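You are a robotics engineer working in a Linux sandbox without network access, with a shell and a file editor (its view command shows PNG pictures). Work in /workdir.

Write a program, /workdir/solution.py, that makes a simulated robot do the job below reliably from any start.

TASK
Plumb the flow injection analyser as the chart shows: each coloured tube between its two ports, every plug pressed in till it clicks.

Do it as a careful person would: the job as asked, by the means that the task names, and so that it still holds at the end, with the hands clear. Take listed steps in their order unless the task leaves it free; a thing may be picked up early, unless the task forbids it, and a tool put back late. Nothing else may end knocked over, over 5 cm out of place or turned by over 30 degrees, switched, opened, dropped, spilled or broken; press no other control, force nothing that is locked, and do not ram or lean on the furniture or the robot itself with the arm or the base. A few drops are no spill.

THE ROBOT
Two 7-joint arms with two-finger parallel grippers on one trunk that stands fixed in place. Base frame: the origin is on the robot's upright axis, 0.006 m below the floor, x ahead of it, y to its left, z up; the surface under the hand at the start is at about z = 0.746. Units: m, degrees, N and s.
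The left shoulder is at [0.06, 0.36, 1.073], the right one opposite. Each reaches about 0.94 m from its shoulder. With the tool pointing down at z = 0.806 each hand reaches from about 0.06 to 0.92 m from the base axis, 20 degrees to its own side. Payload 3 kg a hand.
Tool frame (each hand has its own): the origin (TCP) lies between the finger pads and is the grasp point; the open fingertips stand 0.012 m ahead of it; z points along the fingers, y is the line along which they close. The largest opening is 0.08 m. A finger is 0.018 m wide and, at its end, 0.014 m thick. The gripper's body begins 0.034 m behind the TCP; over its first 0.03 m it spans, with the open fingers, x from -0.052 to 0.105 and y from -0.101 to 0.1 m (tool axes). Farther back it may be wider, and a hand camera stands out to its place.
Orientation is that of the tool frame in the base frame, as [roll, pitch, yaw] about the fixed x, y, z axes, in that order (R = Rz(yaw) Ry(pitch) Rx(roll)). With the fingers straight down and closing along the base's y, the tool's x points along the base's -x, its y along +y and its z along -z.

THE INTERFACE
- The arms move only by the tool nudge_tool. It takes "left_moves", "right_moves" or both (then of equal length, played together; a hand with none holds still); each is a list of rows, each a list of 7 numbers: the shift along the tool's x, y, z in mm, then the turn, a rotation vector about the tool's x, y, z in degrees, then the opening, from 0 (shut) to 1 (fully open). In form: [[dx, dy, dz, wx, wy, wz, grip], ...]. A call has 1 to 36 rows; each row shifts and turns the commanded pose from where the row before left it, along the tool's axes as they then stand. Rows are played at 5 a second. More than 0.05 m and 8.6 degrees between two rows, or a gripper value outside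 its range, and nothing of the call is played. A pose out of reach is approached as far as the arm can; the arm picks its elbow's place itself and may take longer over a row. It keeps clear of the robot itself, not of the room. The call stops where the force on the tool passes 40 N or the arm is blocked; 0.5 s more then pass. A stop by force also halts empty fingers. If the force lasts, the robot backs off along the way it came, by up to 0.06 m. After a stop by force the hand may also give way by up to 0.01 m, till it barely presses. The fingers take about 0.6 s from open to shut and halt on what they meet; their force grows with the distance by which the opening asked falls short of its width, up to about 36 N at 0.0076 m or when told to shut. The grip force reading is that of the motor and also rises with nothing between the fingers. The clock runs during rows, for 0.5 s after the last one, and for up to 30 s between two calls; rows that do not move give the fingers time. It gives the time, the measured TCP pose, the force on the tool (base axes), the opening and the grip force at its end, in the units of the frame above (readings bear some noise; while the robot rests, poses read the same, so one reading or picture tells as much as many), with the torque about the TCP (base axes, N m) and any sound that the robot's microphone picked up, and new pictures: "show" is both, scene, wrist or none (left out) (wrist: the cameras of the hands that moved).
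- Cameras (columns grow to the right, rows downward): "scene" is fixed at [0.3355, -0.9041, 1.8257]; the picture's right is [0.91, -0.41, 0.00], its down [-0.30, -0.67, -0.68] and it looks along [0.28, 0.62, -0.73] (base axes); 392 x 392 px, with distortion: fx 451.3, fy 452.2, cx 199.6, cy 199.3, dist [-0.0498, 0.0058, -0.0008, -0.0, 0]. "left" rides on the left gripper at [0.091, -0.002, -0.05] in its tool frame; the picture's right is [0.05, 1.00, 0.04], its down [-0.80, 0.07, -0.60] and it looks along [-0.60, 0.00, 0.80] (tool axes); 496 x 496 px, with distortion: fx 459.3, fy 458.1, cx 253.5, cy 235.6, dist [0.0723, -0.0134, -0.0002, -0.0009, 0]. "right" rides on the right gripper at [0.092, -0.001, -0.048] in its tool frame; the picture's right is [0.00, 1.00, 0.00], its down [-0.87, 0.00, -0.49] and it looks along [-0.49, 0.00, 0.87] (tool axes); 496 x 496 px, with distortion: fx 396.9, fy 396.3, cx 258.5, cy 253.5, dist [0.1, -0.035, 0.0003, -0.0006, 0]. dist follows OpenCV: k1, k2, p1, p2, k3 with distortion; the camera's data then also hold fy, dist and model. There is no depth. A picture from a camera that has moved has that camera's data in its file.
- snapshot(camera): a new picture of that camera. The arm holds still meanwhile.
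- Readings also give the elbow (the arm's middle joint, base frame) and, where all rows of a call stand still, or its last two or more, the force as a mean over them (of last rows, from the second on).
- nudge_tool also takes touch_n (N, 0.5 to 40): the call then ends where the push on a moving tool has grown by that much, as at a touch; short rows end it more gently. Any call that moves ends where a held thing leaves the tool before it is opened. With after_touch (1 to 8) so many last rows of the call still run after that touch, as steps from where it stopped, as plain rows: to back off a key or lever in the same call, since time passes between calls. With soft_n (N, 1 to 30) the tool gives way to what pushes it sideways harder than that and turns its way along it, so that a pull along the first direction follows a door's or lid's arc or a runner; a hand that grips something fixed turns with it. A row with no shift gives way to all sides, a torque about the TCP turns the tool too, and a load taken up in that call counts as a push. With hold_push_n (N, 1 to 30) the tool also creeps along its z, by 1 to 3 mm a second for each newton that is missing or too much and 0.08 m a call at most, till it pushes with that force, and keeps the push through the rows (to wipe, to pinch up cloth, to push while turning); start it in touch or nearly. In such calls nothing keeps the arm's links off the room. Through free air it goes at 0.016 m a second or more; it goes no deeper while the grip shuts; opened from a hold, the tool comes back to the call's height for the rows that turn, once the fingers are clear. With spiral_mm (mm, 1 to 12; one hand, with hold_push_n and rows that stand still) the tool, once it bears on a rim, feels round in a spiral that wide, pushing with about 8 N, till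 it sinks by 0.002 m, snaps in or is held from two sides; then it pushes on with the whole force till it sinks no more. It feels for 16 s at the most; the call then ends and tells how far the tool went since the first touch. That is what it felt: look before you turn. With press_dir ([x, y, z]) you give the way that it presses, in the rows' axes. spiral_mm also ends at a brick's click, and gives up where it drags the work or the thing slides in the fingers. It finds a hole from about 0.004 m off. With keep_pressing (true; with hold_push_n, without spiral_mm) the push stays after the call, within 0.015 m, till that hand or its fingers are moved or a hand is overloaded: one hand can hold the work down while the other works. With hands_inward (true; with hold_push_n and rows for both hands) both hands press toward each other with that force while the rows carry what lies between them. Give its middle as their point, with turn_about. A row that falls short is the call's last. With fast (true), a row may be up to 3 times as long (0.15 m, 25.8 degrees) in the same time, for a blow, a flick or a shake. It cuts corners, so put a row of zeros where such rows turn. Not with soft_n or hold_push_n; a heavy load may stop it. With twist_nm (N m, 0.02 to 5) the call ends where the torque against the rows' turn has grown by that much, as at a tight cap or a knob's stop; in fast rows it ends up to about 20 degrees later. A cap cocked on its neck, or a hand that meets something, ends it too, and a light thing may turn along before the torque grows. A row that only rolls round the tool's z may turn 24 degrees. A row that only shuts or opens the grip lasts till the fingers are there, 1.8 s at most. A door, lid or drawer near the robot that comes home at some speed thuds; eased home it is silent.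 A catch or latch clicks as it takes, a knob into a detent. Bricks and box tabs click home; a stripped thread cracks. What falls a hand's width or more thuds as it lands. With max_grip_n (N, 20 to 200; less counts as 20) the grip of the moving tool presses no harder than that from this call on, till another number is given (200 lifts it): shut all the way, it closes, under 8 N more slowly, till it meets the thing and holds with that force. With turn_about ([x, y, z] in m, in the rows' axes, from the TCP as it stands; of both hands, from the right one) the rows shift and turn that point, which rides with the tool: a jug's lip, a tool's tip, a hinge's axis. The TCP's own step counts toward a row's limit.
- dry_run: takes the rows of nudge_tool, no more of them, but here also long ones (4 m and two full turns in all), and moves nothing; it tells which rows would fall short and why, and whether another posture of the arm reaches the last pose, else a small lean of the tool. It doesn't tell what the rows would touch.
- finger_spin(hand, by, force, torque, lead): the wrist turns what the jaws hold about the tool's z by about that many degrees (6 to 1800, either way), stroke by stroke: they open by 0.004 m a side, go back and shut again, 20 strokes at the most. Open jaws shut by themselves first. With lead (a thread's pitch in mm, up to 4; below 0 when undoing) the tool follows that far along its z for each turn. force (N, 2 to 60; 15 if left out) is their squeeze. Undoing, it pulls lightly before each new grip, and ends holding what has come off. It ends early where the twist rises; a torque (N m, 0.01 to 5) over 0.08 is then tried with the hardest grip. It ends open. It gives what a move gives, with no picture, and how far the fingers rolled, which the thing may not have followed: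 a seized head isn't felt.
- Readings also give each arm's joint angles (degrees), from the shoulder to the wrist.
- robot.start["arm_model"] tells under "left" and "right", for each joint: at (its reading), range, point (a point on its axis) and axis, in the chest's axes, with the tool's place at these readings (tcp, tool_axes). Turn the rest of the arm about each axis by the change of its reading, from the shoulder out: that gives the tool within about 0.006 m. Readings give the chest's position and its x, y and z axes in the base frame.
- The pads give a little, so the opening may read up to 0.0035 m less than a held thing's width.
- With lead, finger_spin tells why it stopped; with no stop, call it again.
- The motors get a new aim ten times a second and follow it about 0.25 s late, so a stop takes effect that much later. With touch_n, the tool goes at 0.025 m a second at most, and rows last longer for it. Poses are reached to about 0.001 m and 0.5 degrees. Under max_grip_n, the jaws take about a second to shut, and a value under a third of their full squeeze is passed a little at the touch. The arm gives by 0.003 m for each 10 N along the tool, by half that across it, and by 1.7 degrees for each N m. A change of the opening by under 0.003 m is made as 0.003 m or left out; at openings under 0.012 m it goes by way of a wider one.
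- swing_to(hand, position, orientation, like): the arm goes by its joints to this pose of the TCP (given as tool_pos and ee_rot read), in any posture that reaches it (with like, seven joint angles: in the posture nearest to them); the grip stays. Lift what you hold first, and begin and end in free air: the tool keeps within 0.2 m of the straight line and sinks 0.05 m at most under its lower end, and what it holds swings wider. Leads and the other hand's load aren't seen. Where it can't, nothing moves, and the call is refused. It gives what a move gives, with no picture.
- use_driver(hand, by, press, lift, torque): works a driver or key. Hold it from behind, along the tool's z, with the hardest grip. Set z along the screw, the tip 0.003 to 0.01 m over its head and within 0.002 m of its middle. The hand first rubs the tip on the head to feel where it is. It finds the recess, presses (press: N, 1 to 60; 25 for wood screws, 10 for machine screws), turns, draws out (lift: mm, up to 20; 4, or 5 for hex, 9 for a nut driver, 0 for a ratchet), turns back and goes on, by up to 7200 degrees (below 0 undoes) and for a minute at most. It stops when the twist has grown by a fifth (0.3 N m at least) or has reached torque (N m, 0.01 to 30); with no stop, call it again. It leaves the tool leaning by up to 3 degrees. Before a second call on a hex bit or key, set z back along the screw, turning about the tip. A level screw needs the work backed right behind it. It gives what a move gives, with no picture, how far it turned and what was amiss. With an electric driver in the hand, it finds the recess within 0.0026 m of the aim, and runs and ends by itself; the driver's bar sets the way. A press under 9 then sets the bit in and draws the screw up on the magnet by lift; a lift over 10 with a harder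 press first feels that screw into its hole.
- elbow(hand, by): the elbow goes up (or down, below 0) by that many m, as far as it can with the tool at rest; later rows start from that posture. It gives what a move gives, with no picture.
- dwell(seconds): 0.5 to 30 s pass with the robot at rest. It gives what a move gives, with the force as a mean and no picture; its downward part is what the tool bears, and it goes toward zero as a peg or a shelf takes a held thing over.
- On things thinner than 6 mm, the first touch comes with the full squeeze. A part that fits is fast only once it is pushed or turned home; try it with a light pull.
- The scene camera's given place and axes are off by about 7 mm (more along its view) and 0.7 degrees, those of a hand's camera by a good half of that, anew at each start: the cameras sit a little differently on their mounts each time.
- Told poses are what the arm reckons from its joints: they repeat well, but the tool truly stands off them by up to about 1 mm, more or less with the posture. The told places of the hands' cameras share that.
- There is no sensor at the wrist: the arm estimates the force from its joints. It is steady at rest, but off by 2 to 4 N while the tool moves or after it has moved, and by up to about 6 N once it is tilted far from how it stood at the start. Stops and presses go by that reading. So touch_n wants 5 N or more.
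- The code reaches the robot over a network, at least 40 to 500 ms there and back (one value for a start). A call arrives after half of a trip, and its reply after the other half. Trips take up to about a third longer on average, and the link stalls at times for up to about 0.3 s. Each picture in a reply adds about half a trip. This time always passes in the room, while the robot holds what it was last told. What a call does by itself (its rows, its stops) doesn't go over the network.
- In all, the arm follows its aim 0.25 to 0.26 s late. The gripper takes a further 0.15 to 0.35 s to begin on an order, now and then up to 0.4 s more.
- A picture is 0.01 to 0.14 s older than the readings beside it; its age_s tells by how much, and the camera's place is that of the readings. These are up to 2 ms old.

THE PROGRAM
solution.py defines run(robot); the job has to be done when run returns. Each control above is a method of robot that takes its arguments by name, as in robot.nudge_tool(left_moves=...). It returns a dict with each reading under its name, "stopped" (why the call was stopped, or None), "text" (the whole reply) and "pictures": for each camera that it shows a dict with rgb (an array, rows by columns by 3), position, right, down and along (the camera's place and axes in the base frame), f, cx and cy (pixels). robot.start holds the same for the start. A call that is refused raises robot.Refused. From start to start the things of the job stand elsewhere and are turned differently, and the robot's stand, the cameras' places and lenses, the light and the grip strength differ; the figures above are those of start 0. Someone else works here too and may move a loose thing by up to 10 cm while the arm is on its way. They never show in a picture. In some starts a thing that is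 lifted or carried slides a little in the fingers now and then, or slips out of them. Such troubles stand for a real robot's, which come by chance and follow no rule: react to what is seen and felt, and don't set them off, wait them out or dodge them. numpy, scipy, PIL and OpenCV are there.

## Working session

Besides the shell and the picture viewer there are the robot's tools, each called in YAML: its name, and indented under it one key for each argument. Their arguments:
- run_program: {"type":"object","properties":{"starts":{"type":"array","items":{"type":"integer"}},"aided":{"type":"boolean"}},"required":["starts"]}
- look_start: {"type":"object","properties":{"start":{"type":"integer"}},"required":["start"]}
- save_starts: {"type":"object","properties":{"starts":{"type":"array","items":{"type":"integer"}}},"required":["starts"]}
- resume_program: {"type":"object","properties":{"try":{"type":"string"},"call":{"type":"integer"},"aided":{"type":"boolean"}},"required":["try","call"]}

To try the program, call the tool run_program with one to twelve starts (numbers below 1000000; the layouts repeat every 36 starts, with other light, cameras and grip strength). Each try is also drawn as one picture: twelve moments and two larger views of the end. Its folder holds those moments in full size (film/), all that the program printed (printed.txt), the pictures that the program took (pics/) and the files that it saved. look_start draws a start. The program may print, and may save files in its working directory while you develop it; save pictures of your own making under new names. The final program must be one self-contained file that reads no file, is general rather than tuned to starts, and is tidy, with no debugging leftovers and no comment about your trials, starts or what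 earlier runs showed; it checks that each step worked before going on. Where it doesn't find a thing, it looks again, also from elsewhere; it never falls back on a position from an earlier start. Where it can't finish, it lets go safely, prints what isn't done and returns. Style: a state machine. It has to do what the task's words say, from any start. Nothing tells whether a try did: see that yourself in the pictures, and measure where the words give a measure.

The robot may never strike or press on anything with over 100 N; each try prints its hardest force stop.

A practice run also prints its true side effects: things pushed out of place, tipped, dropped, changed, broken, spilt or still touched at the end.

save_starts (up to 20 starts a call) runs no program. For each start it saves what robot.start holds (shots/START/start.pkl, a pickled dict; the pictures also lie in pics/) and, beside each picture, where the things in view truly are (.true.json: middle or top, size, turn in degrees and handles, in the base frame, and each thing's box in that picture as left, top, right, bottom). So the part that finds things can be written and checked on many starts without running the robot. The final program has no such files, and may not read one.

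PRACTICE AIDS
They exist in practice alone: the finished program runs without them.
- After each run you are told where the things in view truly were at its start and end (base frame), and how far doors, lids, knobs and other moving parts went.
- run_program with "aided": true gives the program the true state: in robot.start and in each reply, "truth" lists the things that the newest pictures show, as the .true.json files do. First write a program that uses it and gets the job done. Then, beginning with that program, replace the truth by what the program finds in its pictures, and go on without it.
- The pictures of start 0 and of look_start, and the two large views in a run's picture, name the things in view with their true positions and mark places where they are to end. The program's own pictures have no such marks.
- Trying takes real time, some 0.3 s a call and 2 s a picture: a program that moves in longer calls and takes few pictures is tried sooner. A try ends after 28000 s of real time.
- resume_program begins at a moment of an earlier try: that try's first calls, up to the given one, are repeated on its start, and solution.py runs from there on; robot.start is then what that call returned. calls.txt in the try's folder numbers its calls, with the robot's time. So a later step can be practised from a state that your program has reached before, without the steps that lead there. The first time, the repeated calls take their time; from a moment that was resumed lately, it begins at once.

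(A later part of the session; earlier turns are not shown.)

```bash
cd /workdir && cat src/g_rig.py src/h_plan.py
```

```text
# ---------------------------------------------------------------- the robot


class Setback(Exception):
    """A step did not go as planned; the state machine takes stock and goes on."""


FAST, STEADY, SLOW, CREEP = 0.04, 0.018, 0.008, 0.001  # metres a row
SHUT, AJAR, WIDE = 0.0, 0.021, 0.03  # openings round a plug
TURN_A_ROW, ROWS_A_CALL = 8.0, 36
DRIFT = np.radians(12)  # how far a joint may stray from the planned posture

# Where the hands are, and how their arms stand there.
Stance = namedtuple("Stance", "poses joints")


class Rig:
    """The robot's readings and moves. Every move is first checked against the room and the other arm."""

    def __init__(self, robot):
        self.robot = robot
        self.reply = start = robot.start
        chest = Pose(np.array(start["chest position"]), np.array(start["chest axes"]).T)
        self.fixes = {hand: np.zeros(6) for hand in HANDS}
        self.chains = {}
        for hand in HANDS:
            camera = self.pose(hand).inverse().then(View(start["pictures"][hand], hand, self.fixes[hand]).eye)
            self.chains[hand] = Chain(start["arm_model"][hand], chest, SIDE[hand], camera)
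        self.asked = {hand: min(self.width(hand), FULL_OPENING) for hand in HANDS}
        self.floor, self.room = TABLE_GUESS, {}
        self.clicks = self.pops = 0
        self.chance, self.whim = np.random.default_rng(0), 0.0

    # ------------------------------------------------------------ readings

    def call(self, control, **arguments):
        try:
            self.reply = getattr(self.robot, control)(**arguments)
        except self.robot.Refused as refusal:
            raise Setback(f"refused: {refusal}") from refusal
        sounds = [line for line in self.reply["text"].splitlines() if line.startswith("heard")]
        self.clicks += any("snap" in line or "click" in line for line in sounds)
        self.pops += any("pop" in line for line in sounds)
        return self.reply["stopped"]

    def pose(self, hand):
        axes = Rotation.from_euler("xyz", self.reply[f"{hand}_ee_rot"], degrees=True).as_matrix()
        return Pose(np.array(self.reply[f"{hand}_tool_pos"], float), axes)

    def joints(self, hand):
        return np.radians(self.reply[f"{hand}_joint angles"])

    def stance(self):
        return Stance(*({hand: reading(hand) for hand in HANDS} for reading in (self.pose, self.joints)))

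    def width(self, hand):
        return float(self.reply[f"{hand}_width"])

    def force(self, hand):
        return np.array(self.reply[f"{hand}_ft_force"], float)

    def look(self, hand):
        bodies = [arm_body(self.chains[each], self.joints(each), self.pose(each), self.width(each)) for each in HANDS]
        return View(self.robot.snapshot(camera=hand)["pictures"][hand], hand, self.fixes[hand], bodies)

    def aimed(self, hand, target, yaw, lean, distance):
        """The tool's pose from which its camera looks at the target, leaning this far from plumb."""
        camera = self.chains[hand].camera
        R = fingers_down(yaw, lean - angle_between(camera.R[:, 2], UP))
        return Pose(np.asarray(target) - R @ (camera.p + distance * camera.R[:, 2]), R)

    # ------------------------------------------------------------ foresight

    def body(self, hand, pose, joints):
        return arm_body(self.chains[hand], joints, pose, max(self.width(hand), self.asked[hand]))

    def gaps(self, bodies, moving):
        """The gaps between the arms, and from the moving ones to the table and each thing in the room."""
        gaps = [bodies["left"].gap(bodies["right"])] if len(bodies) == 2 else []
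        for hand in moving:
            gaps.append(bodies[hand].low[2] - self.floor + 0.004)
            gaps += [bodies[hand].gap(thing) for thing in self.room.values()]
        return np.array(gaps)

    def strain(self, poses, opening=AJAR, fingers=True):
        """How awkward it is to hold one hand or both at these poses; infinite if it can't be done."""
        cost, bodies = 0.0, {}
        for hand, pose in poses.items():
            chain = self.chains[hand]
            joints = chain.reach(pose)
            if joints is None or chain.ease(joints) < 5:
                return np.inf
            cost += (max(0.0, 24 - chain.ease(joints)) / 10) ** 3
            bodies[hand] = arm_body(chain, joints, pose, opening, fingers)
        gaps = self.gaps(bodies, poses)
        if gaps.min() < 0.003:
            return np.inf
        gaps[0] -= 0.008 * (len(poses) == 2)
        return cost + float(np.sum((np.maximum(0.011 - gaps, 0) / 0.008) ** 2))

    def cheapest(self, options, strain):
        """The (cost, option) with the least sum of its own cost and its strain; (inf, None) if none works.

        After a setback some whim is added to the costs, so that a step is not tried twice in the same way.
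        """
        best = (np.inf, None)
        options = [(cost + self.whim * self.chance.random(), option) for cost, option in options]
        for cost, option in sorted(options, key=lambda pair: pair[0]):
            if cost >= best[0] - 0.2:
                break
            best = min(best, (cost + strain(option), option), key=lambda pair: pair[0])
        return best

    def paths(self, poses, goals, pace):
        """Each moving hand's pose at every row on the straight way to its goal."""
        rows = 1.0
        for hand, goal in goals.items():
            way = self.chains[hand].way(poses[hand], goal, np.linspace(0, 1, 17))
            turning = 16 * max(norm(a.step_to(b)[3:]) for a, b in zip(way, way[1:]))
            rows = max(rows, norm(goal.p - poses[hand].p) / pace, turning / TURN_A_ROW)
        # Speeding up over four rows, one period of a hanging tube, leaves it without swing.
        speed = np.convolve(np.ones(int(np.ceil(rows))), np.ones(4 if pace > SLOW else 1))
        parts = np.cumsum([0, *speed]) / speed.sum()
        return {hand: self.chains[hand].way(poses[hand], goal, parts) for hand, goal in goals.items()}

    def foresee(self, stance, goals, pace, allowed=None):
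        """The stance after a straight move; None unless it keeps its margin, or as much of it as its ends do."""
        paths = self.paths(stance.poses, goals, pace)
        stances = [stance]
        for row in list(zip(*paths.values()))[1:]:
            poses, joints = map(dict, stances[-1])
            for hand, pose in zip(paths, row):
                chain = self.chains[hand]
                solved = chain.solve(pose, joints[hand])
                if solved is None or np.abs(solved - joints[hand]).max() > 0.5:
                    return None
                if chain.ease(solved) < min(0.0, chain.ease(stance.joints[hand]) - 3.0):
                    return None
                poses[hand], joints[hand] = pose, solved
            if allowed and not allowed(poses):
                return None
            stances.append(Stance(poses, joints))

        def gaps(at):
            return self.gaps({hand: self.body(hand, at.poses[hand], at.joints[hand]) for hand in HANDS}, goals)

        first, last = gaps(stance), gaps(stances[-1])
        least = np.minimum(np.clip(last, 0.0, pace / 2), first) - 0.0015
        return stances[-1] if all(last >= least) and all(all(gaps(at) >= least) for at in stances[1:-1]) else None

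    def settled(self, stance):
        """The same poses, with those elbows upright again that have strayed and have room to come back."""
        bodies = {hand: self.body(hand, stance.poses[hand], stance.joints[hand]) for hand in HANDS}
        joints = dict(stance.joints)
        for hand, pose in stance.poses.items():
            upright = self.chains[hand].reach(pose)
            if upright is not None and np.abs(upright - joints[hand]).max() > DRIFT:
                tidied = {**bodies, hand: self.body(hand, pose, upright)}
                if all(self.gaps(tidied, [hand]) > np.minimum(self.gaps(bodies, [hand]) - 0.002, 0.005)):
                    bodies, joints[hand] = tidied, upright
        return Stance(stance.poses, joints)

    def varied(self, via, ends, size):
        """A random stop near this one: shifted by about `size`, and turned part way to an end or upright."""
        stop, common = {}, self.chance.normal(size=3)
        for hand, pose in via.items():
            chain = self.chains[hand]
            shift = size * (0.6 * common + self.chance.random() * (self.chance.normal(size=3) + SIDE[hand] * EY))
            others = [*(end[hand] for end in ends), Pose(pose.p, fingers_down(chain.yaw(pose)))]
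            pose, = chain.way(pose, others[self.chance.integers(3)], min(1.0, 12 * size * self.chance.random()))
            stop[hand] = pose.shifted(shift).at_height(via[hand].p[2] + 0.6 * abs(shift[2]))
        return stop

    def find_way(self, vias, goals, allowed):
        """Stops near these vias through which the hands get to their goals."""
        for least in (0.0, 0.02, 0.04, 0.06, 0.09, 0.12):
            stance, stops = self.stance(), []
            for via in vias:
                for size in least + np.linspace(0, 0.1, 20):
                    stop = self.varied(via, (stance.poses, goals), size)
                    there = self.foresee(stance, stop, FAST, allowed)
                    there = there and self.settled(there)
                    if there and via is not vias[-1]:
                        stance, stops = there, [*stops, stop]
                        break
                    if there and self.foresee(there, goals, FAST, allowed):
                        return [*stops, stop, goals]
        raise Setback("no clear way")

    # ------------------------------------------------------------ moves

    def play(self, steps, **options):
        """Sends each hand's steps as rows; gives why they were stopped, if they were."""
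        moves = {f"{hand}_moves": [[*map(float, step), self.asked[hand] / FULL_OPENING] for step in rows]
                 for hand, rows in steps.items()}
        for first in range(0, max(map(len, moves.values())), ROWS_A_CALL):
            part = {name: rows[first:first + ROWS_A_CALL] for name, rows in moves.items()}
            stopped = self.call("nudge_tool", **part, **options)
            if stopped:
                return stopped
        return None

    def jaws(self, hand, opening):
        self.asked[hand] = opening
        self.play({hand: [np.zeros(6)]})

    def shift(self, hand, by, pace, **options):
        """A short, straight and unchecked move, for work in contact."""
        count = max(1, round(norm(by) / pace))
        pose = self.pose(hand)
        return self.play({hand: [pose.step_to(pose.shifted(by / count))] * count}, **options)

    def follow(self, goals, pace, **options):
        paths = self.paths(self.stance().poses, goals, pace)
        stopped = self.play({hand: [a.step_to(b) for a, b in zip(path, path[1:])] for hand, path in paths.items()},
                            **options)
        if stopped:
            raise Setback(stopped)
        if any(norm(self.pose(hand).p - goal.p) > 0.015 for hand, goal in goals.items()):
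            raise Setback("an arm fell short")

    def settle(self):
        """Brings strayed elbows back, in swings so short that the tools stay in place."""
        for hand, upright in self.settled(self.stance()).joints.items():
            pose, joints = self.pose(hand), self.joints(hand)
            angles = Rotation.from_matrix(pose.R).as_euler("xyz", degrees=True).tolist()
            swings = int(np.ceil(np.abs(upright - joints).max() / (2 * DRIFT)))
            with contextlib.suppress(Setback):
                for like in np.degrees(np.linspace(joints, upright, swings + 1)[1:]):
                    self.call("swing_to", hand=hand, position=pose.p.tolist(), orientation=angles, like=like.tolist())

    def go(self, *choices, pace=STEADY, **options):
        """Moves straight to the first of these goals, each for one hand or both, to which the way is clear."""
        for goals in choices:
            if self.foresee(self.stance(), goals, pace):
                return self.follow(goals, pace, **options)
        raise Setback("no straight way")

    def move(self, hand, pose, pace=SLOW, **options):
        self.go({hand: pose}, pace=pace, **options)

    def travel(self, goals, height=0.0, vias=None, allowed=None):
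        """Takes the hands to their goals by any clear way: near these vias, or else at least this high."""
        if vias is None:
            vias = [{hand: poses[hand].at_height(max(poses[hand].p[2], height)) for hand in goals}
                    for poses in (self.stance().poses, goals)]
        for stop in self.find_way(vias, goals, allowed):
            if any(np.abs(self.pose(hand).step_to(pose)).max() > 3 for hand, pose in stop.items()):
                self.follow(stop, FAST)
            self.settle()


# ---------------------------------------------------------------- the room

BACK_OF_TABLE, BOTTLE_HEIGHT = 0.85, 0.21


def analyser_parts(panel):
    parts = {
        "housing": [(-0.085, -0.18, -0.046), (0.085, 0.18, -0.004)],
        "bar": [(0.085, -0.18, -0.046), (0.145, 0.18, 0.009)],
        "modules": [(0.095, -0.17, 0.0), (0.14, 0.165, 0.036)],
        "pump": [(0.096, 0.12, 0.0), (0.137, 0.161, 0.044)],
    }
    return {name: Body.block(panel.pose, *panel.scale * np.array(box)) for name, box in parts.items()}


def find_standing(view, table, known):
    """A wall in front of the unknown things, such as bottles, that this view shows at the back of the table."""
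    grid = level_grid((BACK_OF_TABLE, 1.12), (-0.8, 0.8), table, 0.004)
    broad = np.log(cv2.medianBlur(view.sample(grid).astype(np.uint8), 13) + np.float32(12))
    edges = ndimage.morphological_gradient(broad, (4, 4, 1)).max(-1) > 0.22
    unseen = ~view.shows(grid)
    for body in (*view.bodies, *known):
        unseen |= body.hides(view.eye.p, grid.reshape(-1, 3)).reshape(unseen.shape)
    edges &= ~ndimage.maximum_filter(unseen, 9)
    patches = ndimage.label(edges)[0]
    edges &= np.bincount(patches.ravel())[patches] > 45
    strips = zip(np.array_split(grid, 80, axis=1), np.array_split(edges, 80, axis=1))
    boxes = [(strip[there].min(0) - [0.012, 0.012, 0], strip[there].max(0) + [0.08, 0.012, BOTTLE_HEIGHT])
             for strip, there in strips if there.any()]
    return Body(Pose(np.zeros(3), np.eye(3)), boxes, edges=boxes)


# ---------------------------------------------------------------- grips and plans

# A grip is the tool's pose in the plug's frame. Its slant tips the tool toward its camera.
Hold = namedtuple("Hold", "kind grip hang")
Seat = namedtuple("Seat", "port yaw slant")
Plan = namedtuple("Plan", "cost fitter helper seats")

SPREAD_APART = 12.0  # the helper's slant over the fitter's, which keeps the two hands apart
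RUN_UP = 0.13  # how far behind an offered plug the fitter begins
TETHER = 0.15  # how far apart a tube's plugs may be carried


def rear_grip(slant):
    """From behind, in line with the plug."""
    back = 0.0045 + 0.006 * abs(np.sin(np.radians(slant)))
    return Pose(-back * UP, turn(EY, -slant)).backed(0.0055)


def cross_grip(along, slant, depth=0.006):
    """Across the plug, this far toward its tip, with the camera on the tip's side."""
    return Pose(along * UP, turn(EY, -90 - slant)).backed(depth)


def front_grip(slant, scale):
    return cross_grip(BODY_HALF * scale + 0.002 + 0.003 * np.sin(np.radians(slant)), slant, 0.005)


def slant_of(grip):
    """The slant of a grip across the plug."""
    return float(np.degrees(np.arctan2(-grip.R[2, 2], grip.R[2, 0])))


class Planner:
    """Chooses the hands' poses for the steps in which they work together."""

    def __init__(self, rig, panel):
        self.rig, self.panel = rig, panel
        self.clearing = np.array([0.45, 0.0, panel.table + 0.38])  # free air in front of the analyser

    def seated(self, port, yaw):
        """The pose of a plug that is home in this port."""
        return Pose(self.panel.port(port) + UP * BODY_HALF * self.panel.scale, fingers_down(yaw))

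    def seat(self, fitter, port, facing, coming=None):
        """The best way to stand over a port, with the tube leaving the hand toward `facing`.

        A turn from the yaw `coming` twists the tube, so it costs too.
        """
        options = []
        for off in range(-90, 91, 15):
            yaw = self.rig.chains[fitter].yaw(self.seated(port, facing + off))
            cost = (off / 45) ** 2 + (0.0 if coming is None else abs(yaw - coming) / 150)
            options += [(cost + abs(slant) / 6, Seat(port, yaw, slant)) for slant in (0, 8, -8, 14, -14, 20, -20)]
        return self.rig.cheapest(options, lambda seat: self.rig.strain(
            {fitter: self.seated(port, seat.yaw).then(rear_grip(seat.slant))}))

    def blindness(self, fitter, pressing, watching):
        """The cost of a helper's camera that misses the port, or looks along the same line as the fitter's."""
        chains = self.rig.chains
        own, other = pressing.then(chains[fitter].camera), watching.then(chains[OTHER[fitter]].camera)
        port = pressing.p - 0.02 * UP
        in_line = np.cos(np.radians(bearing(own.p - port) - bearing(other.p - port))) ** 6
        seen = other.into([port, port + 0.04 * UP])
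        return 1.5 * in_line + 10 * max(0.0, np.abs(seen[:, :2] / seen[:, 2:]).max() - 0.42)

    def meeting(self, fitter, helper_grip, slant, port=None, pressing=None):
        """The best (plug, helper) poses for a handover: in the clearing, or beside the tube's first port.

        With `pressing`, the helper also waits and watches there while the fitter stands at that pose.
        """
        helper, side = OTHER[fitter], SIDE[fitter]
        options = []
        for off, tilt, roll in itertools.product((0, -20, 20, -40), (58, 48, 68), (20, 0, 35)):
            yaw = side * (90 + off)
            place = self.clearing if port is None else self.panel.port(port) - 0.1 * heading(yaw) + 0.125 * UP
            plug = Pose(place, fingers_down(yaw, -tilt - slant))
            waiting = plug.turned(UP, -side * roll).then(helper_grip)
            cost = abs(off) / 40 + abs(tilt - 58) / 20 + abs(roll - 20) / 40
            options.append((cost + (self.blindness(fitter, pressing, waiting) if pressing else 0.0), (plug, waiting)))

        def strain(option):
            plug, waiting = option
            taking = plug.then(rear_grip(slant))
            cost = self.rig.strain({fitter: taking, helper: waiting}, fingers=False)
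            if cost < np.inf:
                cost += 0.3 * self.rig.strain({fitter: taking.backed(RUN_UP)})
            if pressing and cost < np.inf:
                cost += max(self.rig.strain({fitter: pressing.shifted(UP * lift), helper: waiting})
                            for lift in (0.01, 0.07, 0.13))
            return cost

        return self.rig.cheapest(options, strain)

    def lookout(self, fitter, pressing):
        """The best pose from which the free helper watches the fitter press."""
        rig, helper = self.rig, OTHER[fitter]
        options = []
        for off, lean, distance in itertools.product(range(-60, 21, 20), (76, 66, 56), (0.21, 0.25, 0.3, 0.36)):
            pose = rig.aimed(helper, pressing.p + 0.04 * UP, SIDE[fitter] * (90 + off), lean, distance)
            cost = abs(off + 20) / 80 + (76 - lean) / 15 + 15 * (distance - 0.21)
            options.append((cost + self.blindness(fitter, pressing, pose), pose))
        return rig.cheapest(options, lambda pose: max(
            rig.strain({fitter: pressing.shifted([0, -0.012 * SIDE[fitter], lift]), helper: pose})
            for lift in (0.02, 0.11)))

    def link(self, fitter, ports):
        """The best plan for this hand to fit a tube between these ports."""
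        best, side = Plan(np.inf, fitter, OTHER[fitter], None), SIDE[fitter]
        for one, two in (ports, ports[::-1]):
            places = np.array([self.panel.port(one), self.panel.port(two)])
            if norm(places[:, :2] - self.rig.chains[fitter].points[0, :2]).max() > 0.86:
                continue
            cost_one, first = self.seat(fitter, one, -75 * side)
            cost_two, second = self.seat(fitter, two, bearing(places[0] - places[1]), 90 * side)
            if cost_one + cost_two < best.cost:
                grip = front_grip(max(second.slant, 0) + SPREAD_APART, self.panel.scale)
                pressing = self.seated(one, first.yaw).then(rear_grip(first.slant))
                cost = cost_one + cost_two + self.meeting(fitter, grip, second.slant, one, pressing)[0]
                best = min(best, best._replace(cost=cost, seats=(first, second)), key=lambda plan: plan.cost)
        return best
```

```bash
cd /workdir && cat src/c_colour.py src/d_plug.py
```

```text
# ---------------------------------------------------------------- colours and the chart

# Hue, how far the hue may stray, and saturation, under white light.
TINTS = {
    "red": (1, 12, 0.7),
    "orange": (21, 12, 0.78),
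    "yellow": (45, 13, 0.8),
    "green": (139, 40, 0.6),
    "blue": (228, 20, 0.68),
    "purple": (263, 22, 0.58),
}
COLOURS = (*TINTS, "black")


def chroma(rgb):
    """Colour without brightness, as a complex number: mixes of two colours lie on a line."""
    return rgb @ np.exp(2j * np.pi * np.arange(3) / 3) / (rgb.sum(-1) + 0.03)


class Palette:
    """How one camera shows the tubes' colours; learnt from the panel and the table."""

    def __init__(self, views, panel):
        top = panel.pose.out(level_grid((-0.07, 0.07), (-0.15, 0.15), 0.0, 0.003))
        table = level_grid((0.3, 0.85), (-0.55, 0.55), panel.table, 0.01)
        white, ground = (np.concatenate([view.sample(grid)[view.shows(grid)] for view in views])
                         for grid in (top, table))
        self.white = np.percentile(white, 60, axis=0)
        self.ground = chroma(np.median(ground[ground.mean(1) < 0.75 * self.white.mean()], 0) / self.white)

    def likeness(self, rgb, colour, level):
        """0 to 1 for each pixel; black is judged against the brightness `level`."""
        rgb = np.asarray(rgb, np.float32)
        away = chroma(rgb / self.white) - self.ground
        if colour == "black":
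            dark = np.clip((0.95 - rgb.mean(-1) / level) / 0.35, 0, 1)
            return (dark * np.clip((0.16 - np.abs(away)) / 0.05, 0, 1)).astype(np.float32)
        hue, stray, saturation = TINTS[colour]
        pure = cv2.cvtColor(np.float32([[[hue, saturation, 0.7]]]), cv2.COLOR_HSV2RGB)[0, 0]
        share = away / (chroma(pure) - self.ground)
        same_hue = 1 / (1 + (np.degrees(np.angle(share)) / stray) ** 6)
        return (np.clip((np.abs(share) - 0.15) / 0.5, 0, 1) * same_hue).astype(np.float32)


CHART_PITCH = np.array([0.066, 0.08])
CHART_HALF = np.array([0.16, 0.217, 0.004])
CHART_SLOPE, CHART_MIDDLE = 60.0, 0.137


def chart_pose(middle, yaw):
    """The chart's frame: like the panel's, but raised by the chart's slope."""
    return Pose(np.array(middle, float), turn(UP, yaw) @ turn(EY, -CHART_SLOPE))


def read_chart(view, palette, panel):
    """Gives each colour's two ports and the chart's pose and half size; None if this view won't do."""
    step = 0.002
    plane = chart_pose([0.97, 0.0, panel.table + CHART_MIDDLE], 0.0)
    grid = level_grid((-0.2, 0.2), (-0.45, 0.45), 0.0, step)
    shade = view.sample(plane.out(grid)).min(-1)
    disc = np.tanh((np.hypot(*np.mgrid[-9:10, -9:10]) * step - 0.0115) / step).astype(np.float32)
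    score = cv2.matchTemplate(np.pad(shade, 9, mode="edge"), disc, cv2.TM_CCOEFF_NORMED)
    dots = np.array([grid[i, j] for i, j in peaks(score * view.shows(plane.out(grid), 5), 0.6, 15)])
    pattern = fit_pattern(dots, CHART_PITCH, 0.03)
    if pattern is None:
        return None
    miss, index = cKDTree(dots).query([pattern.port(port) for port in PORTS])
    dots = plane.out(dots[index])
    around = level_grid((-0.003, 0.004), (-0.003, 0.004), 0.0, 0.003).reshape(-1, 3) @ plane.R.T
    inks = view.sample(dots[:, None] + around).mean(1) / palette.white
    hue, saturation, value = cv2.cvtColor(np.float32([inks]), cv2.COLOR_RGB2HSV)[0].T
    unlike = [np.abs(wrap(hue - tint[0])) + 90 * (saturation * value < 0.15) for tint in TINTS.values()]
    unlike = np.repeat([*unlike, 200 * saturation * value], 2, axis=0)
    slots, chosen = linear_sum_assignment(unlike)
    if miss.max() > 0.025 or unlike[slots, chosen].max() > 25:
        return None
    links = {colour: (PORTS[chosen[2 * i]], PORTS[chosen[2 * i + 1]]) for i, colour in enumerate(COLOURS)}
    pattern = Panel([0, 0, 0, 0, *CHART_PITCH])
    printed = np.array([pattern.port(port) for port in PORTS])

    def standing(x):
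        return chart_pose([x[0], x[1], panel.table + CHART_MIDDLE * x[3]], x[2])

    x = least_squares(lambda x: (view.project(standing(x).out(printed * x[3])) - view.project(dots)).ravel(),
                      [*plane.p[:2], 0.0, 1.0]).x
    return links, standing(x), CHART_HALF * x[3]


# ---------------------------------------------------------------- plugs

# A plug's frame sits in the middle of its body, with z toward the tip.
BODY_RADIUS, BODY_HALF = 0.00675, 0.011
TIP_RADIUS, TIP_LENGTH = 0.0021, 0.009

Fit = namedtuple("Fit", "plug score scores")
SURE = 0.42  # the score from which a fit is believed
LYING, NEARBY, SWUNG = (0.0005, 0.0015, 0.0015, 3, 8), (0.003, 0.003, 0.003, 15, 15), (0.005, 0.005, 0.004, 8, 8)
WORK_AREA = np.array([(0.2, -0.75), (0.97, 0.75)])


def outline_marks():
    """Marks on a plug's outline: place along it, radius, angle round it, and which end (0: a side)."""
    tip = BODY_HALF + TIP_LENGTH
    marks = [(t, BODY_RADIUS, a, 0) for t in np.linspace(-0.85, 0.85, 8) * BODY_HALF for a in (0, 180)]
    marks += [(end * (BODY_HALF - 0.0001), BODY_RADIUS - 0.0002, a, end)
              for end in (-1, 1) for a in (20, 36, 50, 63, 117, 130, 144, 160)]
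    marks += [(tip - t, TIP_RADIUS, a, 0) for t in (0.0015, 0.003, 0.006) for a in (0, 180)]
    marks += [(tip - 0.0002, TIP_RADIUS - 0.0004, a, 1) for a in (35, 70, 90, 110, 145)]
    return np.array(marks).T


MARKS = outline_marks()
ON_TIP = MARKS[1] <= TIP_RADIUS


class Witness:
    """Judges by one view how well a plug of one colour fits at given poses."""

    def __init__(self, view, palette, colour, scale):
        self.view, self.scale, self.black = view, scale, colour == "black"
        self.rgb = rgb = cv2.GaussianBlur(view.rgb.astype(np.float32), (0, 0), 0.7)
        like = palette.likeness(rgb, colour, np.median(rgb))
        self.image = np.dstack([like, np.log(rgb + 12.0)])

    def blobs(self, distance):
        """A picture that is bright where there is a patch of the colour as thick as a plug this far away."""
        size = BODY_RADIUS * self.view.focal[0] / distance
        like = self.image[..., 0]
        return cv2.GaussianBlur(like, (0, 0), 0.7 * size) - cv2.GaussianBlur(like, (0, 0), 2.2 * size)

    def outline(self, middles, axes):
        """For each pose, the marks' places and their outward directions across the line of sight."""
        along, radius, angle, end = MARKS[:, :, None]
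        axes = axes[:, None]
        cores = middles[:, None] + axes * along * self.scale
        sight = unit(cores - self.view.eye.p)
        facing = (sight * axes).sum(-1, keepdims=True)
        side, away, ahead = unit(np.cross(axes, sight)), unit(sight - facing * axes), unit(axes - facing * sight)
        cos, sin = np.cos(np.radians(angle)), np.sin(np.radians(angle)) * end
        places = cores + radius * self.scale * (cos * side - sin * np.sign(facing) * away)
        return places, unit(cos * (np.abs(facing) + 0.05) * side + sin * ahead)

    def weights(self, middle, axis):
        """Which marks can be judged: those in the picture and not behind a hand."""
        places, outward = (part[0] for part in self.outline(middle[None], axis[None]))
        eye = self.view.eye.p
        seen = self.view.shows(places, 3.0)
        for body in self.view.bodies:
            seen &= ~body.hides(eye, places - 0.001 * outward)
            if self.black:
                seen &= ON_TIP | ~body.hides(eye, eye + 1.5 * (places + 0.001 * outward - eye), PADS)
        return seen.astype(float)

    def judge(self, middles, axes, blur):
        """For each pose and mark, how much the picture changes across the outline as it should."""
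        places, outward = self.outline(middles, axes)
        blur = max(blur, 1.3 * norm(middles[0] - self.view.eye.p) / self.view.focal[0])
        step = outward * np.where(ON_TIP, min(blur, 0.0016), blur)[:, None]
        inner, outer = (self.view.sample(places + way * step, self.image) for way in (-1, 1))
        change = outer[..., 1:] - inner[..., 1:]
        contrast = change.mean(-1)
        body = inner[..., 0] - outer[..., 0]
        tip = (1 - inner[..., 0]) * np.maximum(np.tanh(np.abs(contrast) / 0.35), outer[..., 0])
        if self.black:
            edge = np.maximum(contrast, -0.5 * contrast) + 2 * norm(change - contrast[..., None])
            body = np.tanh(edge / 0.35) * (0.3 + 0.7 * inner[..., 0])
            light = inner[..., 1:].mean(-1)
            paler = np.clip((light - light[:, ~ON_TIP].mean(1, keepdims=True) - 0.15) / 0.45, 0, 1)
            tip = paler * np.tanh(np.abs(contrast) / 0.25) * 1.3 - 0.3
        return np.where(ON_TIP, tip, body)

    def pixels(self, plug):
        return self.view.project(self.outline(plug.p[None], plug.R[None, :, 2])[0][0])

    def edges(self, plug, reach):
        """For each mark, the picture's edge within `reach` pixels: its place, its normal and its weight."""
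        places, outward = (part[0] for part in self.outline(plug.p[None], plug.R[None, :, 2]))
        pixels = self.view.project(places)
        normals = unit(self.view.project(places + 0.0005 * outward) - pixels)
        offsets = np.arange(-60, 61) / 10
        lines = np.clip(pixels[:, None] + offsets[:, None] * normals[:, None], -10, 2000).astype(np.float32)
        profiles = cv2.remap(self.rgb, lines[..., 0], lines[..., 1], cv2.INTER_CUBIC, borderMode=cv2.BORDER_REPLICATE)
        slopes = norm(ndimage.gaussian_filter1d(profiles, 3, axis=1, order=1)) * 10
        crests = slopes * (slopes == ndimage.maximum_filter1d(slopes, 9, axis=1))
        crests = crests / (crests + 8) * np.exp(-(offsets / reach) ** 2)
        weights = crests.max(1) * self.weights(plug.p, plug.R[:, 2])
        return pixels + offsets[crests.argmax(1), None] * normals, normals, weights


def fit_plug(witnesses, guess, spread, seeds=1):
    """The plug's pose that suits the views best, searched round a guess.

    `spread` tells how unsure the guess is: along its x, y and z, and in its lean toward x and y.
    Where the views disagree a little, as the arms do, the first one is trusted.
    """
    rng = np.random.default_rng(0)
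    spread = np.array([*spread[:3], *np.radians(spread[3:]), 0.0007])
    grain = np.array([1, 1, 1, 1 / BODY_HALF, 1 / BODY_HALF, 1]) / spread
    sights = [guess.p - witness.view.eye.p for witness in witnesses]
    slacks = unit(np.cross(sights[0], sights))

    def poses(u):
        by = np.atleast_2d(u) * spread
        return guess.out(by[:, :3]), unit(np.column_stack([by[:, 3:5], np.ones(len(by))])) @ guess.R.T, by[:, 5:]

    def judge(u, about, blur):
        (middle,), (axis,), _ = poses(about)
        middles, axes, loose = poses(u)
        weights = [witness.weights(middle, axis) for witness in witnesses]
        sums = np.array([witness.judge(middles + loose * slack, axes, blur) @ weight
                         for witness, slack, weight in zip(witnesses, slacks, weights)])
        counts = np.sum(weights, axis=1)
        doubt = (0.004 * u * u + np.maximum(np.abs(u) - 3.5, 0) ** 2).sum(-1)
        return sums.sum(0) / max(counts.sum(), 15.0) - doubt, sums / np.maximum(counts, 10.0)[:, None]

    def refine(mean):
        cover = np.diag(np.minimum(0.003 * grain, 1.0) ** 2)
        for blur in np.geomspace(0.003, 0.0001, 16):
            u = rng.multivariate_normal(mean, cover, 160)
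            best = u[np.argsort(judge(u, mean, blur)[0])[-20:]]
            cover = 0.3 * cover + 0.8 * (best - mean).T @ (best - mean) / len(best)
            mean = best.mean(0)
        (score,), scores = judge(mean, mean, 0.0008)
        (middle,), (axis,), _ = poses(mean)
        return Fit(Pose(middle, frame(axis, guess.R[:, 0])), float(score), scores[:, 0])

    starts = [np.zeros(6)]
    if seeds > 1:
        u = rng.normal(size=(1500 * seeds, 6)) * [1, 1, 1, 0.6, 0.6, 0]
        u = u[np.argsort(-judge(u, starts[0], 0.004)[0])]
        while len(starts) < seeds and len(u):
            starts.append(u[0])
            u = u[norm((u - u[0]) / grain) > 0.01]
    return max(map(refine, starts), key=lambda fit: fit.score)


def sharpen(witnesses, plug, slack):
    """Sets a roughly fitted plug on the pictures' edges; the later views may be off by about `slack`."""
    def posed(x):
        return Pose(plug.out(0.002 * x[:3]), frame(plug.R @ [0.1 * x[3], 0.1 * x[4], 1.0], plug.R[:, 0]))

    def misses(x):
        out = [x]
        for later, witness, (pixels, normals, weights) in zip(range(len(edges)), witnesses, edges):
            seen = witness.pixels(posed(x).shifted(slack * x[5:8] * bool(later)))
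            out.append((((seen - pixels) * normals).sum(1) + 0.2 * x[8 + later]) * weights / 0.4)
        return np.concatenate(out)

    x = np.zeros(8 + len(witnesses))
    for reach in (4.0, 2.5, 1.5):
        edges = [witness.edges(posed(x), reach) for witness in witnesses]
        x = least_squares(misses, x, loss="cauchy", f_scale=reach / 1.5, max_nfev=20).x
    return posed(x)


def locate(witnesses, guess, spreads, slack):
    """Fits a plug closely round a guess; if that fits badly, farther round it."""
    fit = fit_plug(witnesses, guess, spreads[0])
    if fit.score < 0.6:
        fit = max(fit, fit_plug(witnesses, guess, spreads[1], 4), key=lambda other: other.score + 0.08 * (other is fit))
    return fit._replace(plug=sharpen(witnesses, fit.plug, slack))


def find_lying(witness, panel, screens, decoys):
    """The plugs of the witness's colour that lie on the table or on the panel, the surest first.

    Places behind the screens and near the decoys are passed over.
    """
    view, scale = witness.view, witness.scale
    spots = peaks(witness.blobs(view.eye.p[2] - panel.table), 0.18, 11)
    if not len(spots):
        return []
    low, high = (view.onto(spots[:, ::-1], z + BODY_RADIUS * scale) for z in (panel.table, panel.z))
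    places = np.where(panel.covers(high)[:, None], high, low)
    usable = np.all((places[:, :2] > WORK_AREA[0]) & (places[:, :2] < WORK_AREA[1]), axis=1)
    usable &= cdist(places, np.reshape(decoys, (-1, 3))).min(1, initial=1.0) > 0.05
    for body in (*view.bodies, *screens):
        usable &= ~body.hides(view.eye.p, places)
    shifts = level_grid((-0.008, 0.009), (-0.008, 0.009), 0.0, 0.002).reshape(-1, 3)
    shifts, axes = map(np.array, zip(*itertools.product(shifts, map(heading, range(0, 360, 12)))))
    guesses = []
    for place in places[usable]:
        scores = witness.judge(place + shifts, axes, 0.002).mean(1)
        guesses.append((scores.max(), place + shifts[scores.argmax()], axes[scores.argmax()]))
    found = []
    for _, place, axis in sorted(guesses, key=lambda guess: -guess[0])[:5]:
        fit = max((fit_plug([witness], Pose(place, frame(way * axis, UP)), LYING) for way in (1, -1)),
                  key=lambda fit: fit.score + 0.005 * len(trace_tube(witness, fit.plug, 0.05)))
        tube = len(trace_tube(witness, fit.plug, 0.1))
        if fit.score > SURE and tube > 1 and all(norm(fit.plug.p - known.plug.p) > 0.01 for known in found):
            found.append(fit._replace(score=fit.score + 0.015 * tube))
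    found.sort(key=lambda fit: -fit.score)
    return [fit for fit in found if norm(fit.plug.p - found[0].plug.p) < 0.23 and fit.score > found[0].score - 0.3][:2]


def find_hanging(witnesses, holder):
    """The plug, lying any way, that these views show in the air under the holder's fingers; or None."""
    rng = np.random.default_rng(0)
    layers = [level_grid((-0.12, 0.12), (-0.12, 0.12), z, 0.004) for z in np.arange(-0.24, -0.03, 0.004)]
    grid = holder + np.array(layers)
    flat = grid.reshape(len(grid), -1, 3)
    likely = np.min([witness.view.sample(flat, witness.blobs(norm(holder - 0.16 * UP - witness.view.eye.p)))
                     * witness.view.shows(flat) for witness in witnesses], axis=0).reshape(grid.shape[:3])
    guesses = []
    for spot in sorted(map(tuple, peaks(likely, 0.1, 5)), key=lambda spot: -likely[spot])[:20]:
        places, axes = grid[spot] + 0.003 * rng.normal(size=(2500, 3)), unit(rng.normal(size=(2500, 3)) - 0.5 * UP)
        scores = sum(witness.judge(places, axes, 0.0025).mean(1) for witness in witnesses)
        guesses.append((scores.max(), places[scores.argmax()], axes[scores.argmax()]))
    fits = [fit_plug(witnesses, Pose(place, frame(way * axis, EX)), NEARBY)
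            for _, place, axis in sorted(guesses, key=lambda guess: -guess[0])[:4] for way in (1, -1)]
    return max((fit for fit in fits if fit.score > SURE), key=lambda fit: fit.score - 3 * fit.plug.p[2], default=None)


def trace_tube(witness, plug, length):
    """Poses along the lying tube from this plug on, 5 mm apart, as far as it shows."""
    place, way = plug.backed(BODY_HALF + 0.006).p, bearing(-plug.R[:, 2])
    lowest = plug.p[2] - BODY_RADIUS + 0.0018
    ahead = np.array([0.003, 0.006, 0.009, 0.012])[:, None]
    poses = []
    while 0.005 * len(poses) < length:
        ways = way + np.arange(-36, 37, 3)
        lines = place + ahead * np.array([heading(way) for way in ways])[:, None]
        seen = witness.view.sample(lines, witness.image)[..., 0].mean(1)
        seen -= seen.min()
        if seen.max() < 0.1 or not witness.view.shows(lines).all():
            break
        way = np.average(ways, weights=seen ** 4)
        place = place + 0.005 * heading(way) - UP * min(0.0007, place[2] - lowest)
        poses.append(Pose(place, frame(-heading(way), UP)))
    return poses
```

```bash
cd /workdir && cat src/z_debug.py && cat src/e_kin.py && cat off.py && cat fk.sh fs.sh && ls
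```

```text
# ======== DEBUG ========
import pickle, time, io, os, traceback, builtins, base64, zlib
np.set_printoptions(precision=4, suppress=True, linewidth=220)
T0 = time.time()
D = dict(calls=0, pics=0, truth=None, job=None, fits=[], steps=0)
def log(*a):
    with open('log.txt', 'a') as f: builtins.print(*a, file=f)
def print(*a):
    D['n'] = D.get('n', 0) + 1; log('!!', *a)
    if 'plumbed' in str(a[0]): builtins.print(*a, f"({D['n'] - 1} setbacks)")
class _P(pickle.Pickler):
    def persistent_id(self, o):
        if isinstance(o, type) and o in (Pose, Panel, Palette, Body, Hold, Seat, Plan, Chain, Fit, View, Witness, Rig, Planner, Stance): return o.__name__
        if o is D.get('robot'): return '_robot'
class _U(pickle.Unpickler):
    def persistent_load(self, n): return D['robot'] if n == '_robot' else globals()[n]
def dump(o, f):
    with open(f, 'wb') as h: _P(h, 4).dump(o)
_call = Rig.call
def call(self, control, **kw):
    r = _call(self, control, **kw); D['calls'] += 1; l = self.reply
    extra = [x[:260] for x in l['text'].split('\n') if not x.startswith(('left_', 'right_', 'chest', 'time')) and 'joints allow' not in x]
    hs = [h for h in HANDS if h + '_moves' in kw or kw.get('hand') == h]
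    log(f"#{D['calls']} t={l['time']} [{time.time()-T0:.0f}s] {control} {max([len(kw.get(h+'_moves',[])) for h in HANDS])}", {k: v for k, v in kw.items() if 'moves' not in k} or '', extra or '')
    if D.get('state') in ('press', 'line_up') and D['job'].plan.fitter in D['job'].holds: log('     to port', (1000 * D['job'].tip_to_port()).round(2))
    for h in hs:
        p = self.pose(h); q = self.chains[h].reach(p)
        log(f"     {h[0]} {p.p} yaw {self.chains[h].yaw(p):.0f} tilt {angle_between(p.R[:,2],-UP):.1f} F{l[h+'_ft_force']} w {l[h+'_width']} g {l[h+'_grasp_force']} q{np.round(l[h+'_joint angles']).astype(int).tolist()} dq {None if q is None else int(np.abs(np.degrees(q)-l[h+'_joint angles']).max())}")
    return r
Rig.call = call
def look(self, hand):
    r = self.robot.snapshot(camera=hand); D['calls'] += 1; D['pics'] += 1
    v = View(r["pictures"][hand], hand, self.fixes[hand], [arm_body(self.chains[e], self.joints(e), self.pose(e), self.width(e)) for e in HANDS]); v.n = D['calls']
    v.state = {k: x for k, x in self.reply.items() if k not in ('pictures', 'arm_model', 'truth', 'text')}; v.truth = r.get('truth')
    b = v.bodies; v.bodies = [Body(x.pose, x.boxes) for x in b]; dump(v, f"v{v.n:04d}.pkl"); v.bodies = b
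    log(f"#{D['calls']} look {hand}")
    return v
Rig.look = look
def note(kind, ws, guess, r, **more):
    if r is None: return log('     ', kind, 'none', [w.view.n for w in ws])
    guess = guess or r.plug
    c = D['job'].colour; tr = [t for w in ws for t in (w.view.truth or []) if t['name'].startswith(f'{c} l')]
    t = min(tr, key=lambda t: norm(t['centre'] - r.plug.p), default=None)
    log(f"     fit{len(D['fits'])} {kind} v{[w.view.n for w in ws]} {r.score:.2f} {r.scores.round(2)} d={(1000*guess.into(r.plug.p)).round(1)} lean={np.degrees(r.plug.R[:,2]@guess.R[:,:2]).round(1)} at {r.plug.p} tilt {angle_between(r.plug.R[:,2],-UP):.1f}",
        '' if t is None else f"TRUE err {(1000*(r.plug.backed(-.0015).p-t['centre'])).round(1)} tilt {t.get('tilt')}")
    D['fits'].append(dict(views=[(w.view.n, w.view.eye) for w in ws], guess=guess, fit=r, colour=c, state=D['state'], kind=kind, **more))
_fit, _locate, _hanging, _lying = fit_plug, locate, find_hanging, find_lying
def fit_plug(ws, guess, spread, seeds=1):
    r = _fit(ws, guess, spread, seeds)
    if spread is SWUNG: note('swung', ws, guess, r, spread=spread, seeds=seeds)
    return r
def locate(ws, guess, spreads, slack):
    r = _locate(ws, guess, spreads, slack); note('locate', ws, guess, r, spread=spreads, slack=slack); return r
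def find_hanging(ws, top):
    r = _hanging(ws, top); note('hang', ws, None, r, top=top); return r
def find_lying(w, *a):
    r = _lying(w, *a)
    if D['state'] == 'pick':
        for x in r: note('lying', [w], None, x)
    return r
_anchor, _track = anchor, track
def anchor(v, *a):
    e = v.eye.p; r = _anchor(v, *a); log('     anchor', r, (1000 * (v.eye.p - e)).round(2)); return r
def track(v, p, *a):
    r = _track(v, p, *a)
    if r is not p: log('     TRACK moved', (1000 * (r.pose.p - p.pose.p)).round(1), round(r.yaw - p.yaw, 2))
    return r
_play = Rig.play
def play(self, steps, **k):
    a = {h: (self.pose(h), self.joints(h)) for h in HANDS}; r = _play(self, steps, **k)
    with open('moves.pkl', 'ab') as f: _P(f, 4).dump((D['calls'], a, steps, {h: (self.pose(h), self.joints(h)) for h in HANDS}, r))
    return r
Rig.play = play
_follow = Rig.follow
def follow(self, goals, pace, **k):
    _follow(self, goals, pace, **k)
    if pace <= SLOW: log('     off', *[((1000 * (self.pose(h).p - p.p)).round(1), (1000 * (self.pose(h).backed(-.03).p - p.backed(-.03).p)).round(1)) for h, p in goals.items()])
Rig.follow = follow
_step = Job.step
def step(self, state):
    D['job'] = self; n = D['state'] = state.__name__
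    if n not in ('choose',):
        log(f"== {self.colour} {n} after call {D['calls']} t={self.rig.reply['time']} holds { {h:(x.kind,(1000*x.grip.p).round(1).tolist(),round(slant_of(x.grip))) for h,x in self.holds.items()} } plan {self.plan and (round(self.plan.cost,1),self.plan.fitter,[(s.port,round(s.yaw),s.slant) for s in self.plan.seats])}")
        rep = self.rig.reply; self.rig.reply = {k: x for k, x in rep.items() if k not in ('pictures', 'arm_model', 'truth')}
        dump((self.__dict__, n), f"s{D['calls']:04d}.pkl"); self.rig.reply = rep
        dump(D['fits'], 'fits.pkl')
    if n == 'press': log('     mouth', self.over_port(0.0).p)
    if STOP(self, n): return None
    return _step(self, state)
Job.step = step
def run(robot):
    D['robot'] = robot
    try:
        if RESUME:
            job = Job.__new__(Job); d, n = _U(io.BytesIO(zlib.decompress(base64.b64decode(RESUME[1])))).load()
            job.__dict__.update(d); job.rig.reply = robot.start; D['calls'] = RESUME[0]; D['job'] = job; D['state'] = 'x'
            state = EXPERIMENT(job) if EXPERIMENT else getattr(job, n)
            while state is not None: state = job.step(state)
        else:
            Job(robot).run()
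    except Exception:
        builtins.print(traceback.format_exc()[-900:]); log(traceback.format_exc())
    dump(D['fits'], 'fits.pkl')
    log('END', time.time() - T0)
STOP = lambda job, n: False
RESUME = EXPERIMENT = None
# ---------------------------------------------------------------- arms

UPRIGHT_ELBOW = 8.0  # the third joint's angle in the posture that all plans assume


class Chain:
    """One arm's kinematics, to foresee which poses it reaches and how it stands there."""

    def __init__(self, model, chest, side, camera):
        self.side, self.camera = side, camera
        self.home = np.radians(model["at"])
        self.low, self.high = np.radians(model["range"]).T
        self.points = chest.out(model["point"])
        self.axes = unit(np.array(model["axis"]) @ chest.R.T)
        self.cross = np.array([np.cross(np.eye(3), axis) for axis in self.axes])
        self.tool = Pose(chest.out(model["tcp"]), frame(*np.array(model["tool_axes"])[::-2] @ chest.R.T))

    def forward(self, joints):
        """The tool's pose, and a point and the direction of each joint's axis."""
        by = (joints - self.home)[:, None, None]
        turns = np.eye(3) + np.sin(by) * self.cross + (1 - np.cos(by)) * self.cross @ self.cross
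        R, shift = np.eye(3), np.zeros(3)
        points, axes = np.empty((7, 3)), np.empty((7, 3))
        for i in range(7):
            points[i], axes[i] = R @ self.points[i] + shift, R @ self.axes[i]
            R = R @ turns[i]
            shift = points[i] - R @ self.points[i]
        return Pose(R @ self.tool.p + shift, R @ self.tool.R), points, axes

    def solve(self, pose, joints, tidy=False):
        """The nearest joints for this pose, as the robot picks them; None if it is out of reach."""
        for done in range(20):
            tool, points, axes = self.forward(joints)
            spin = pose.R @ tool.R.T
            miss = np.concatenate([pose.p - tool.p, 0.15 * (spin - spin.T)[[2, 0, 1], [1, 2, 0]]])
            if done and norm(miss) < 0.001:
                return joints if np.trace(spin) > 2 else None
            J = np.vstack([np.cross(axes, tool.p - points).T, 0.3 * axes.T])
            inverse = J.T @ np.linalg.inv(J @ J.T + 1e-4 * np.eye(6))
            drift = (0.5 + tidy) * (np.clip(joints, self.low + 0.15, self.high - 0.15) - joints)
            drift[2] += tidy * (np.radians(UPRIGHT_ELBOW) - joints[2])
            step = inverse @ miss + (drift - inverse @ J @ drift) * (done < 1)
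            joints = np.clip(joints + step / max(1.0, np.abs(step).max() / 0.4), self.low, self.high)
        return None

    def reach(self, pose):
        """The joints for this pose with the elbow upright, or None."""
        joints = self.home
        for stop in self.way(self.tool, pose, (0.25, 0.5, 0.7, 0.9, 1.0, 1.0)):
            if joints is not None:
                joints = self.solve(stop, joints, tidy=True)
        return joints

    def ease(self, joints):
        """Degrees left to the nearest limit; a stretched or swung elbow and a straight wrist count too."""
        room = np.degrees(np.minimum(joints - self.low, self.high - joints)).min()
        swing, elbow, wrist = np.degrees(joints[[2, 3, 5]])
        return float(min(room, 60.0 - abs(swing), elbow - 36.0, wrist))

    def yaw(self, pose):
        """The yaw that is left once the tool is swung upright, within the wrist's range."""
        z = pose.R[:, 2]
        upright = turn(np.cross(z, -UP), angle_between(z, -UP))
        forearm = pose.backed(0.24).p - self.points[0] - 0.35 * UP
        middle = bearing(forearm)
        middle += wrap(bearing(upright @ forearm) - middle) - self.side * 45.0
        return middle + wrap(bearing(-upright @ pose.R[:, 0]) - middle)

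    def way(self, a, b, parts):
        """Poses at these parts of the way from a to b; the wrist goes round the way that it can."""
        parts = np.reshape(parts, (-1, 1))
        z = unit(a.R[:, 2] + (b.R[:, 2] - a.R[:, 2]) * parts)
        yaws = self.yaw(a) * (1 - parts) + self.yaw(b) * parts
        swings = Rotation.from_rotvec(unit(np.cross(-UP, z)) * np.arccos(np.clip(-z[:, 2:], -1, 1)))
        axes = (swings * Rotation.from_rotvec(UP * yaws, degrees=True)).as_matrix() @ fingers_down(0)
        return list(map(Pose, a.p + (b.p - a.p) * parts, axes))


import glob,pickle,time,re,os,sys
MODS=sorted(f for f in glob.glob('/workdir/src/[a-y]_*.py'))
for _f in MODS: exec(compile(open(_f).read(),_f,'exec'))
from PIL import Image
np.set_printoptions(precision=4,suppress=True,linewidth=200)
S7=[0,1,2,3,5,6,7,9,15,16,20,22]
def L(f): return pickle.load(open(f,'rb'))
def load7(s):
    pv,fx,tz=L(f'v/cal{s}.pkl')
    fs=sorted(glob.glob(f'runs/007_start{s}/*.pkl'))
    V=[View(L(f),h,fx[h]) for f in fs for h in [f.split('_')[-1][:-4]] if h in fx]
    return V,Panel(pv),tz
def save(im,f='v/a.png'): Image.fromarray(np.clip(im,0,255).astype(np.uint8)).save(f)
def rect(v,pose,xr,yr,res,grid=0.02):
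    g=pose.out(level_grid(xr,yr,0,res)); im=np.ascontiguousarray(v.sample(g)*v.shows(g)[...,None]).astype(np.uint8)
    if grid:
        ov=im.copy()
        for t in np.arange(np.ceil(yr[0]/grid)*grid,yr[1],grid):
            u=int(round((t-yr[0])/res)); cv2.line(ov,(u,0),(u,9999),(0,255,255),1); cv2.putText(im,f'{t*1000:.0f}',(u,10),0,0.35,(255,0,0))
        for t in np.arange(np.ceil(xr[0]/grid)*grid,xr[1],grid):
            u=int(round((t-xr[0])/res)); cv2.line(ov,(0,u),(9999,u),(0,255,255),1); cv2.putText(im,f'{t*1000:.0f}',(0,u),0,0.35,(255,0,0))
        im=cv2.addWeighted(im,.8,ov,.2,0)
    return im
def tile(ims,cols):
    ims=[np.dstack([i]*3) if i.ndim==2 else i for i in ims]
    ims=ims+[ims[0]*0]*(-len(ims)%cols)
    return np.vstack([np.hstack(ims[i:i+cols]) for i in range(0,len(ims),cols)])
def tool_of(st,h): return Pose(np.array(st[h+'_tool_pos']),Rotation.from_euler('xyz',st[h+'_ee_rot'],degrees=True).as_matrix())

def draw(w,plug,size=360,half=None,others=()):
    v=w.view; c=v.project(plug.p+plug.R[:,2]*.004); half=half or max(12,0.026*v.focal[0]/norm(plug.p-v.eye.p))
    k=size/2/half; M=np.array([[k,0,size/2-k*c[0]],[0,k,size/2-k*c[1]]])
    im=cv2.warpAffine(v.rgb,M,(size,size),flags=cv2.INTER_CUBIC)
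    for q,col in [(o,(255,255,0)) for o in others]+[(plug,None)]:
        P=w.outline(q.p[None],q.R[None,:,2])[0][0]; wt=w.weights(q.p,q.R[:,2])
        for u,x in zip(v.project(P)*k+M[:,2],wt): cv2.circle(im,tuple(np.clip(u,-999,999).round().astype(int).tolist()),1 if col else 2,col or ((0,255,0) if x else (255,0,255)),-1)
    return im
def label(im,t):
    for i,l in enumerate(t.split('\n')):
        cv2.putText(im,l,(3,12+13*i),0,0.42,(0,0,0),3);cv2.putText(im,l,(3,12+13*i),0,0.42,(255,255,255),1)
    return im
class _U(pickle.Unpickler):
    def persistent_load(self,n): return None if n=='_robot' else globals()[n]
def U(f): return _U(open(f,'rb')).load()
def state_of(run): return U(sorted(glob.glob(run+'/s[0-9]*.pkl'))[-1])[0]
def witnesses(run,rec,st):
    ws=[]
    for n,eye in rec['views']:
        v=U(f'{run}/v{n:04d}.pkl'); v.eye=eye; ws.append(Witness(v,st['palettes'][v.hand],rec['colour'],st['panel'].scale))
    return ws
def moves(run):
    f=open(run+'/moves.pkl','rb');out=[]
    while True:
        try: out.append(_U(f).load())
        except EOFError: return out
#!/bin/bash
# fk.sh "startsA" "startsB" args
export OMP_NUM_THREADS=1; a=$1; b=$2; shift; shift
(timeout 560 python fake.py $a "$@" > v/f1.txt 2>&1 & timeout 560 python fake.py $b "$@" > v/f2.txt 2>&1; wait); cat v/f1.txt v/f2.txt | head -${N:-50}
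./fk.sh "$@" > /dev/null; for f in v/f1.txt v/f2.txt; do python - $f <<'P'
import sys,re
s=None
for l in open(sys.argv[1]):
    if 'sim' in l: s=l.split()[0]; d=re.findall(r"'dev': (\d+)",l); (int(d[0])>15 or 'badswing' in l) and print(l.strip())
    elif 'Error' in l or 'File' in l: print(l.rstrip())
    else:
        for m in re.finditer(r'(\S+ +\S+ +\S+ +)?![^!]*!',l):
            if 'has turned' not in m.group(0): print(s,l.split()[0],m.group(0)[:140])
P
done | head -${N:-40}
build.py
ed.py
fake.py
fk.sh
fs.sh
lg.py
mf.py
mont.py
mv.py
mz.py
off.py
old
pd.py
pics
pr.py
runs
see.py
shots
solution.py
src
start0
t1.py
t_b.py
t_b2.py
t_comp.py
t_dims.py
t_gap.py
t_kin.py
t_lay.py
t_lying.py
t_null.py
t_ob.py
t_panel.py
t_plan.py
t_sh.py
t_v.py
tab.py
tl.py
v
vl.py
why.py
x1.py
```

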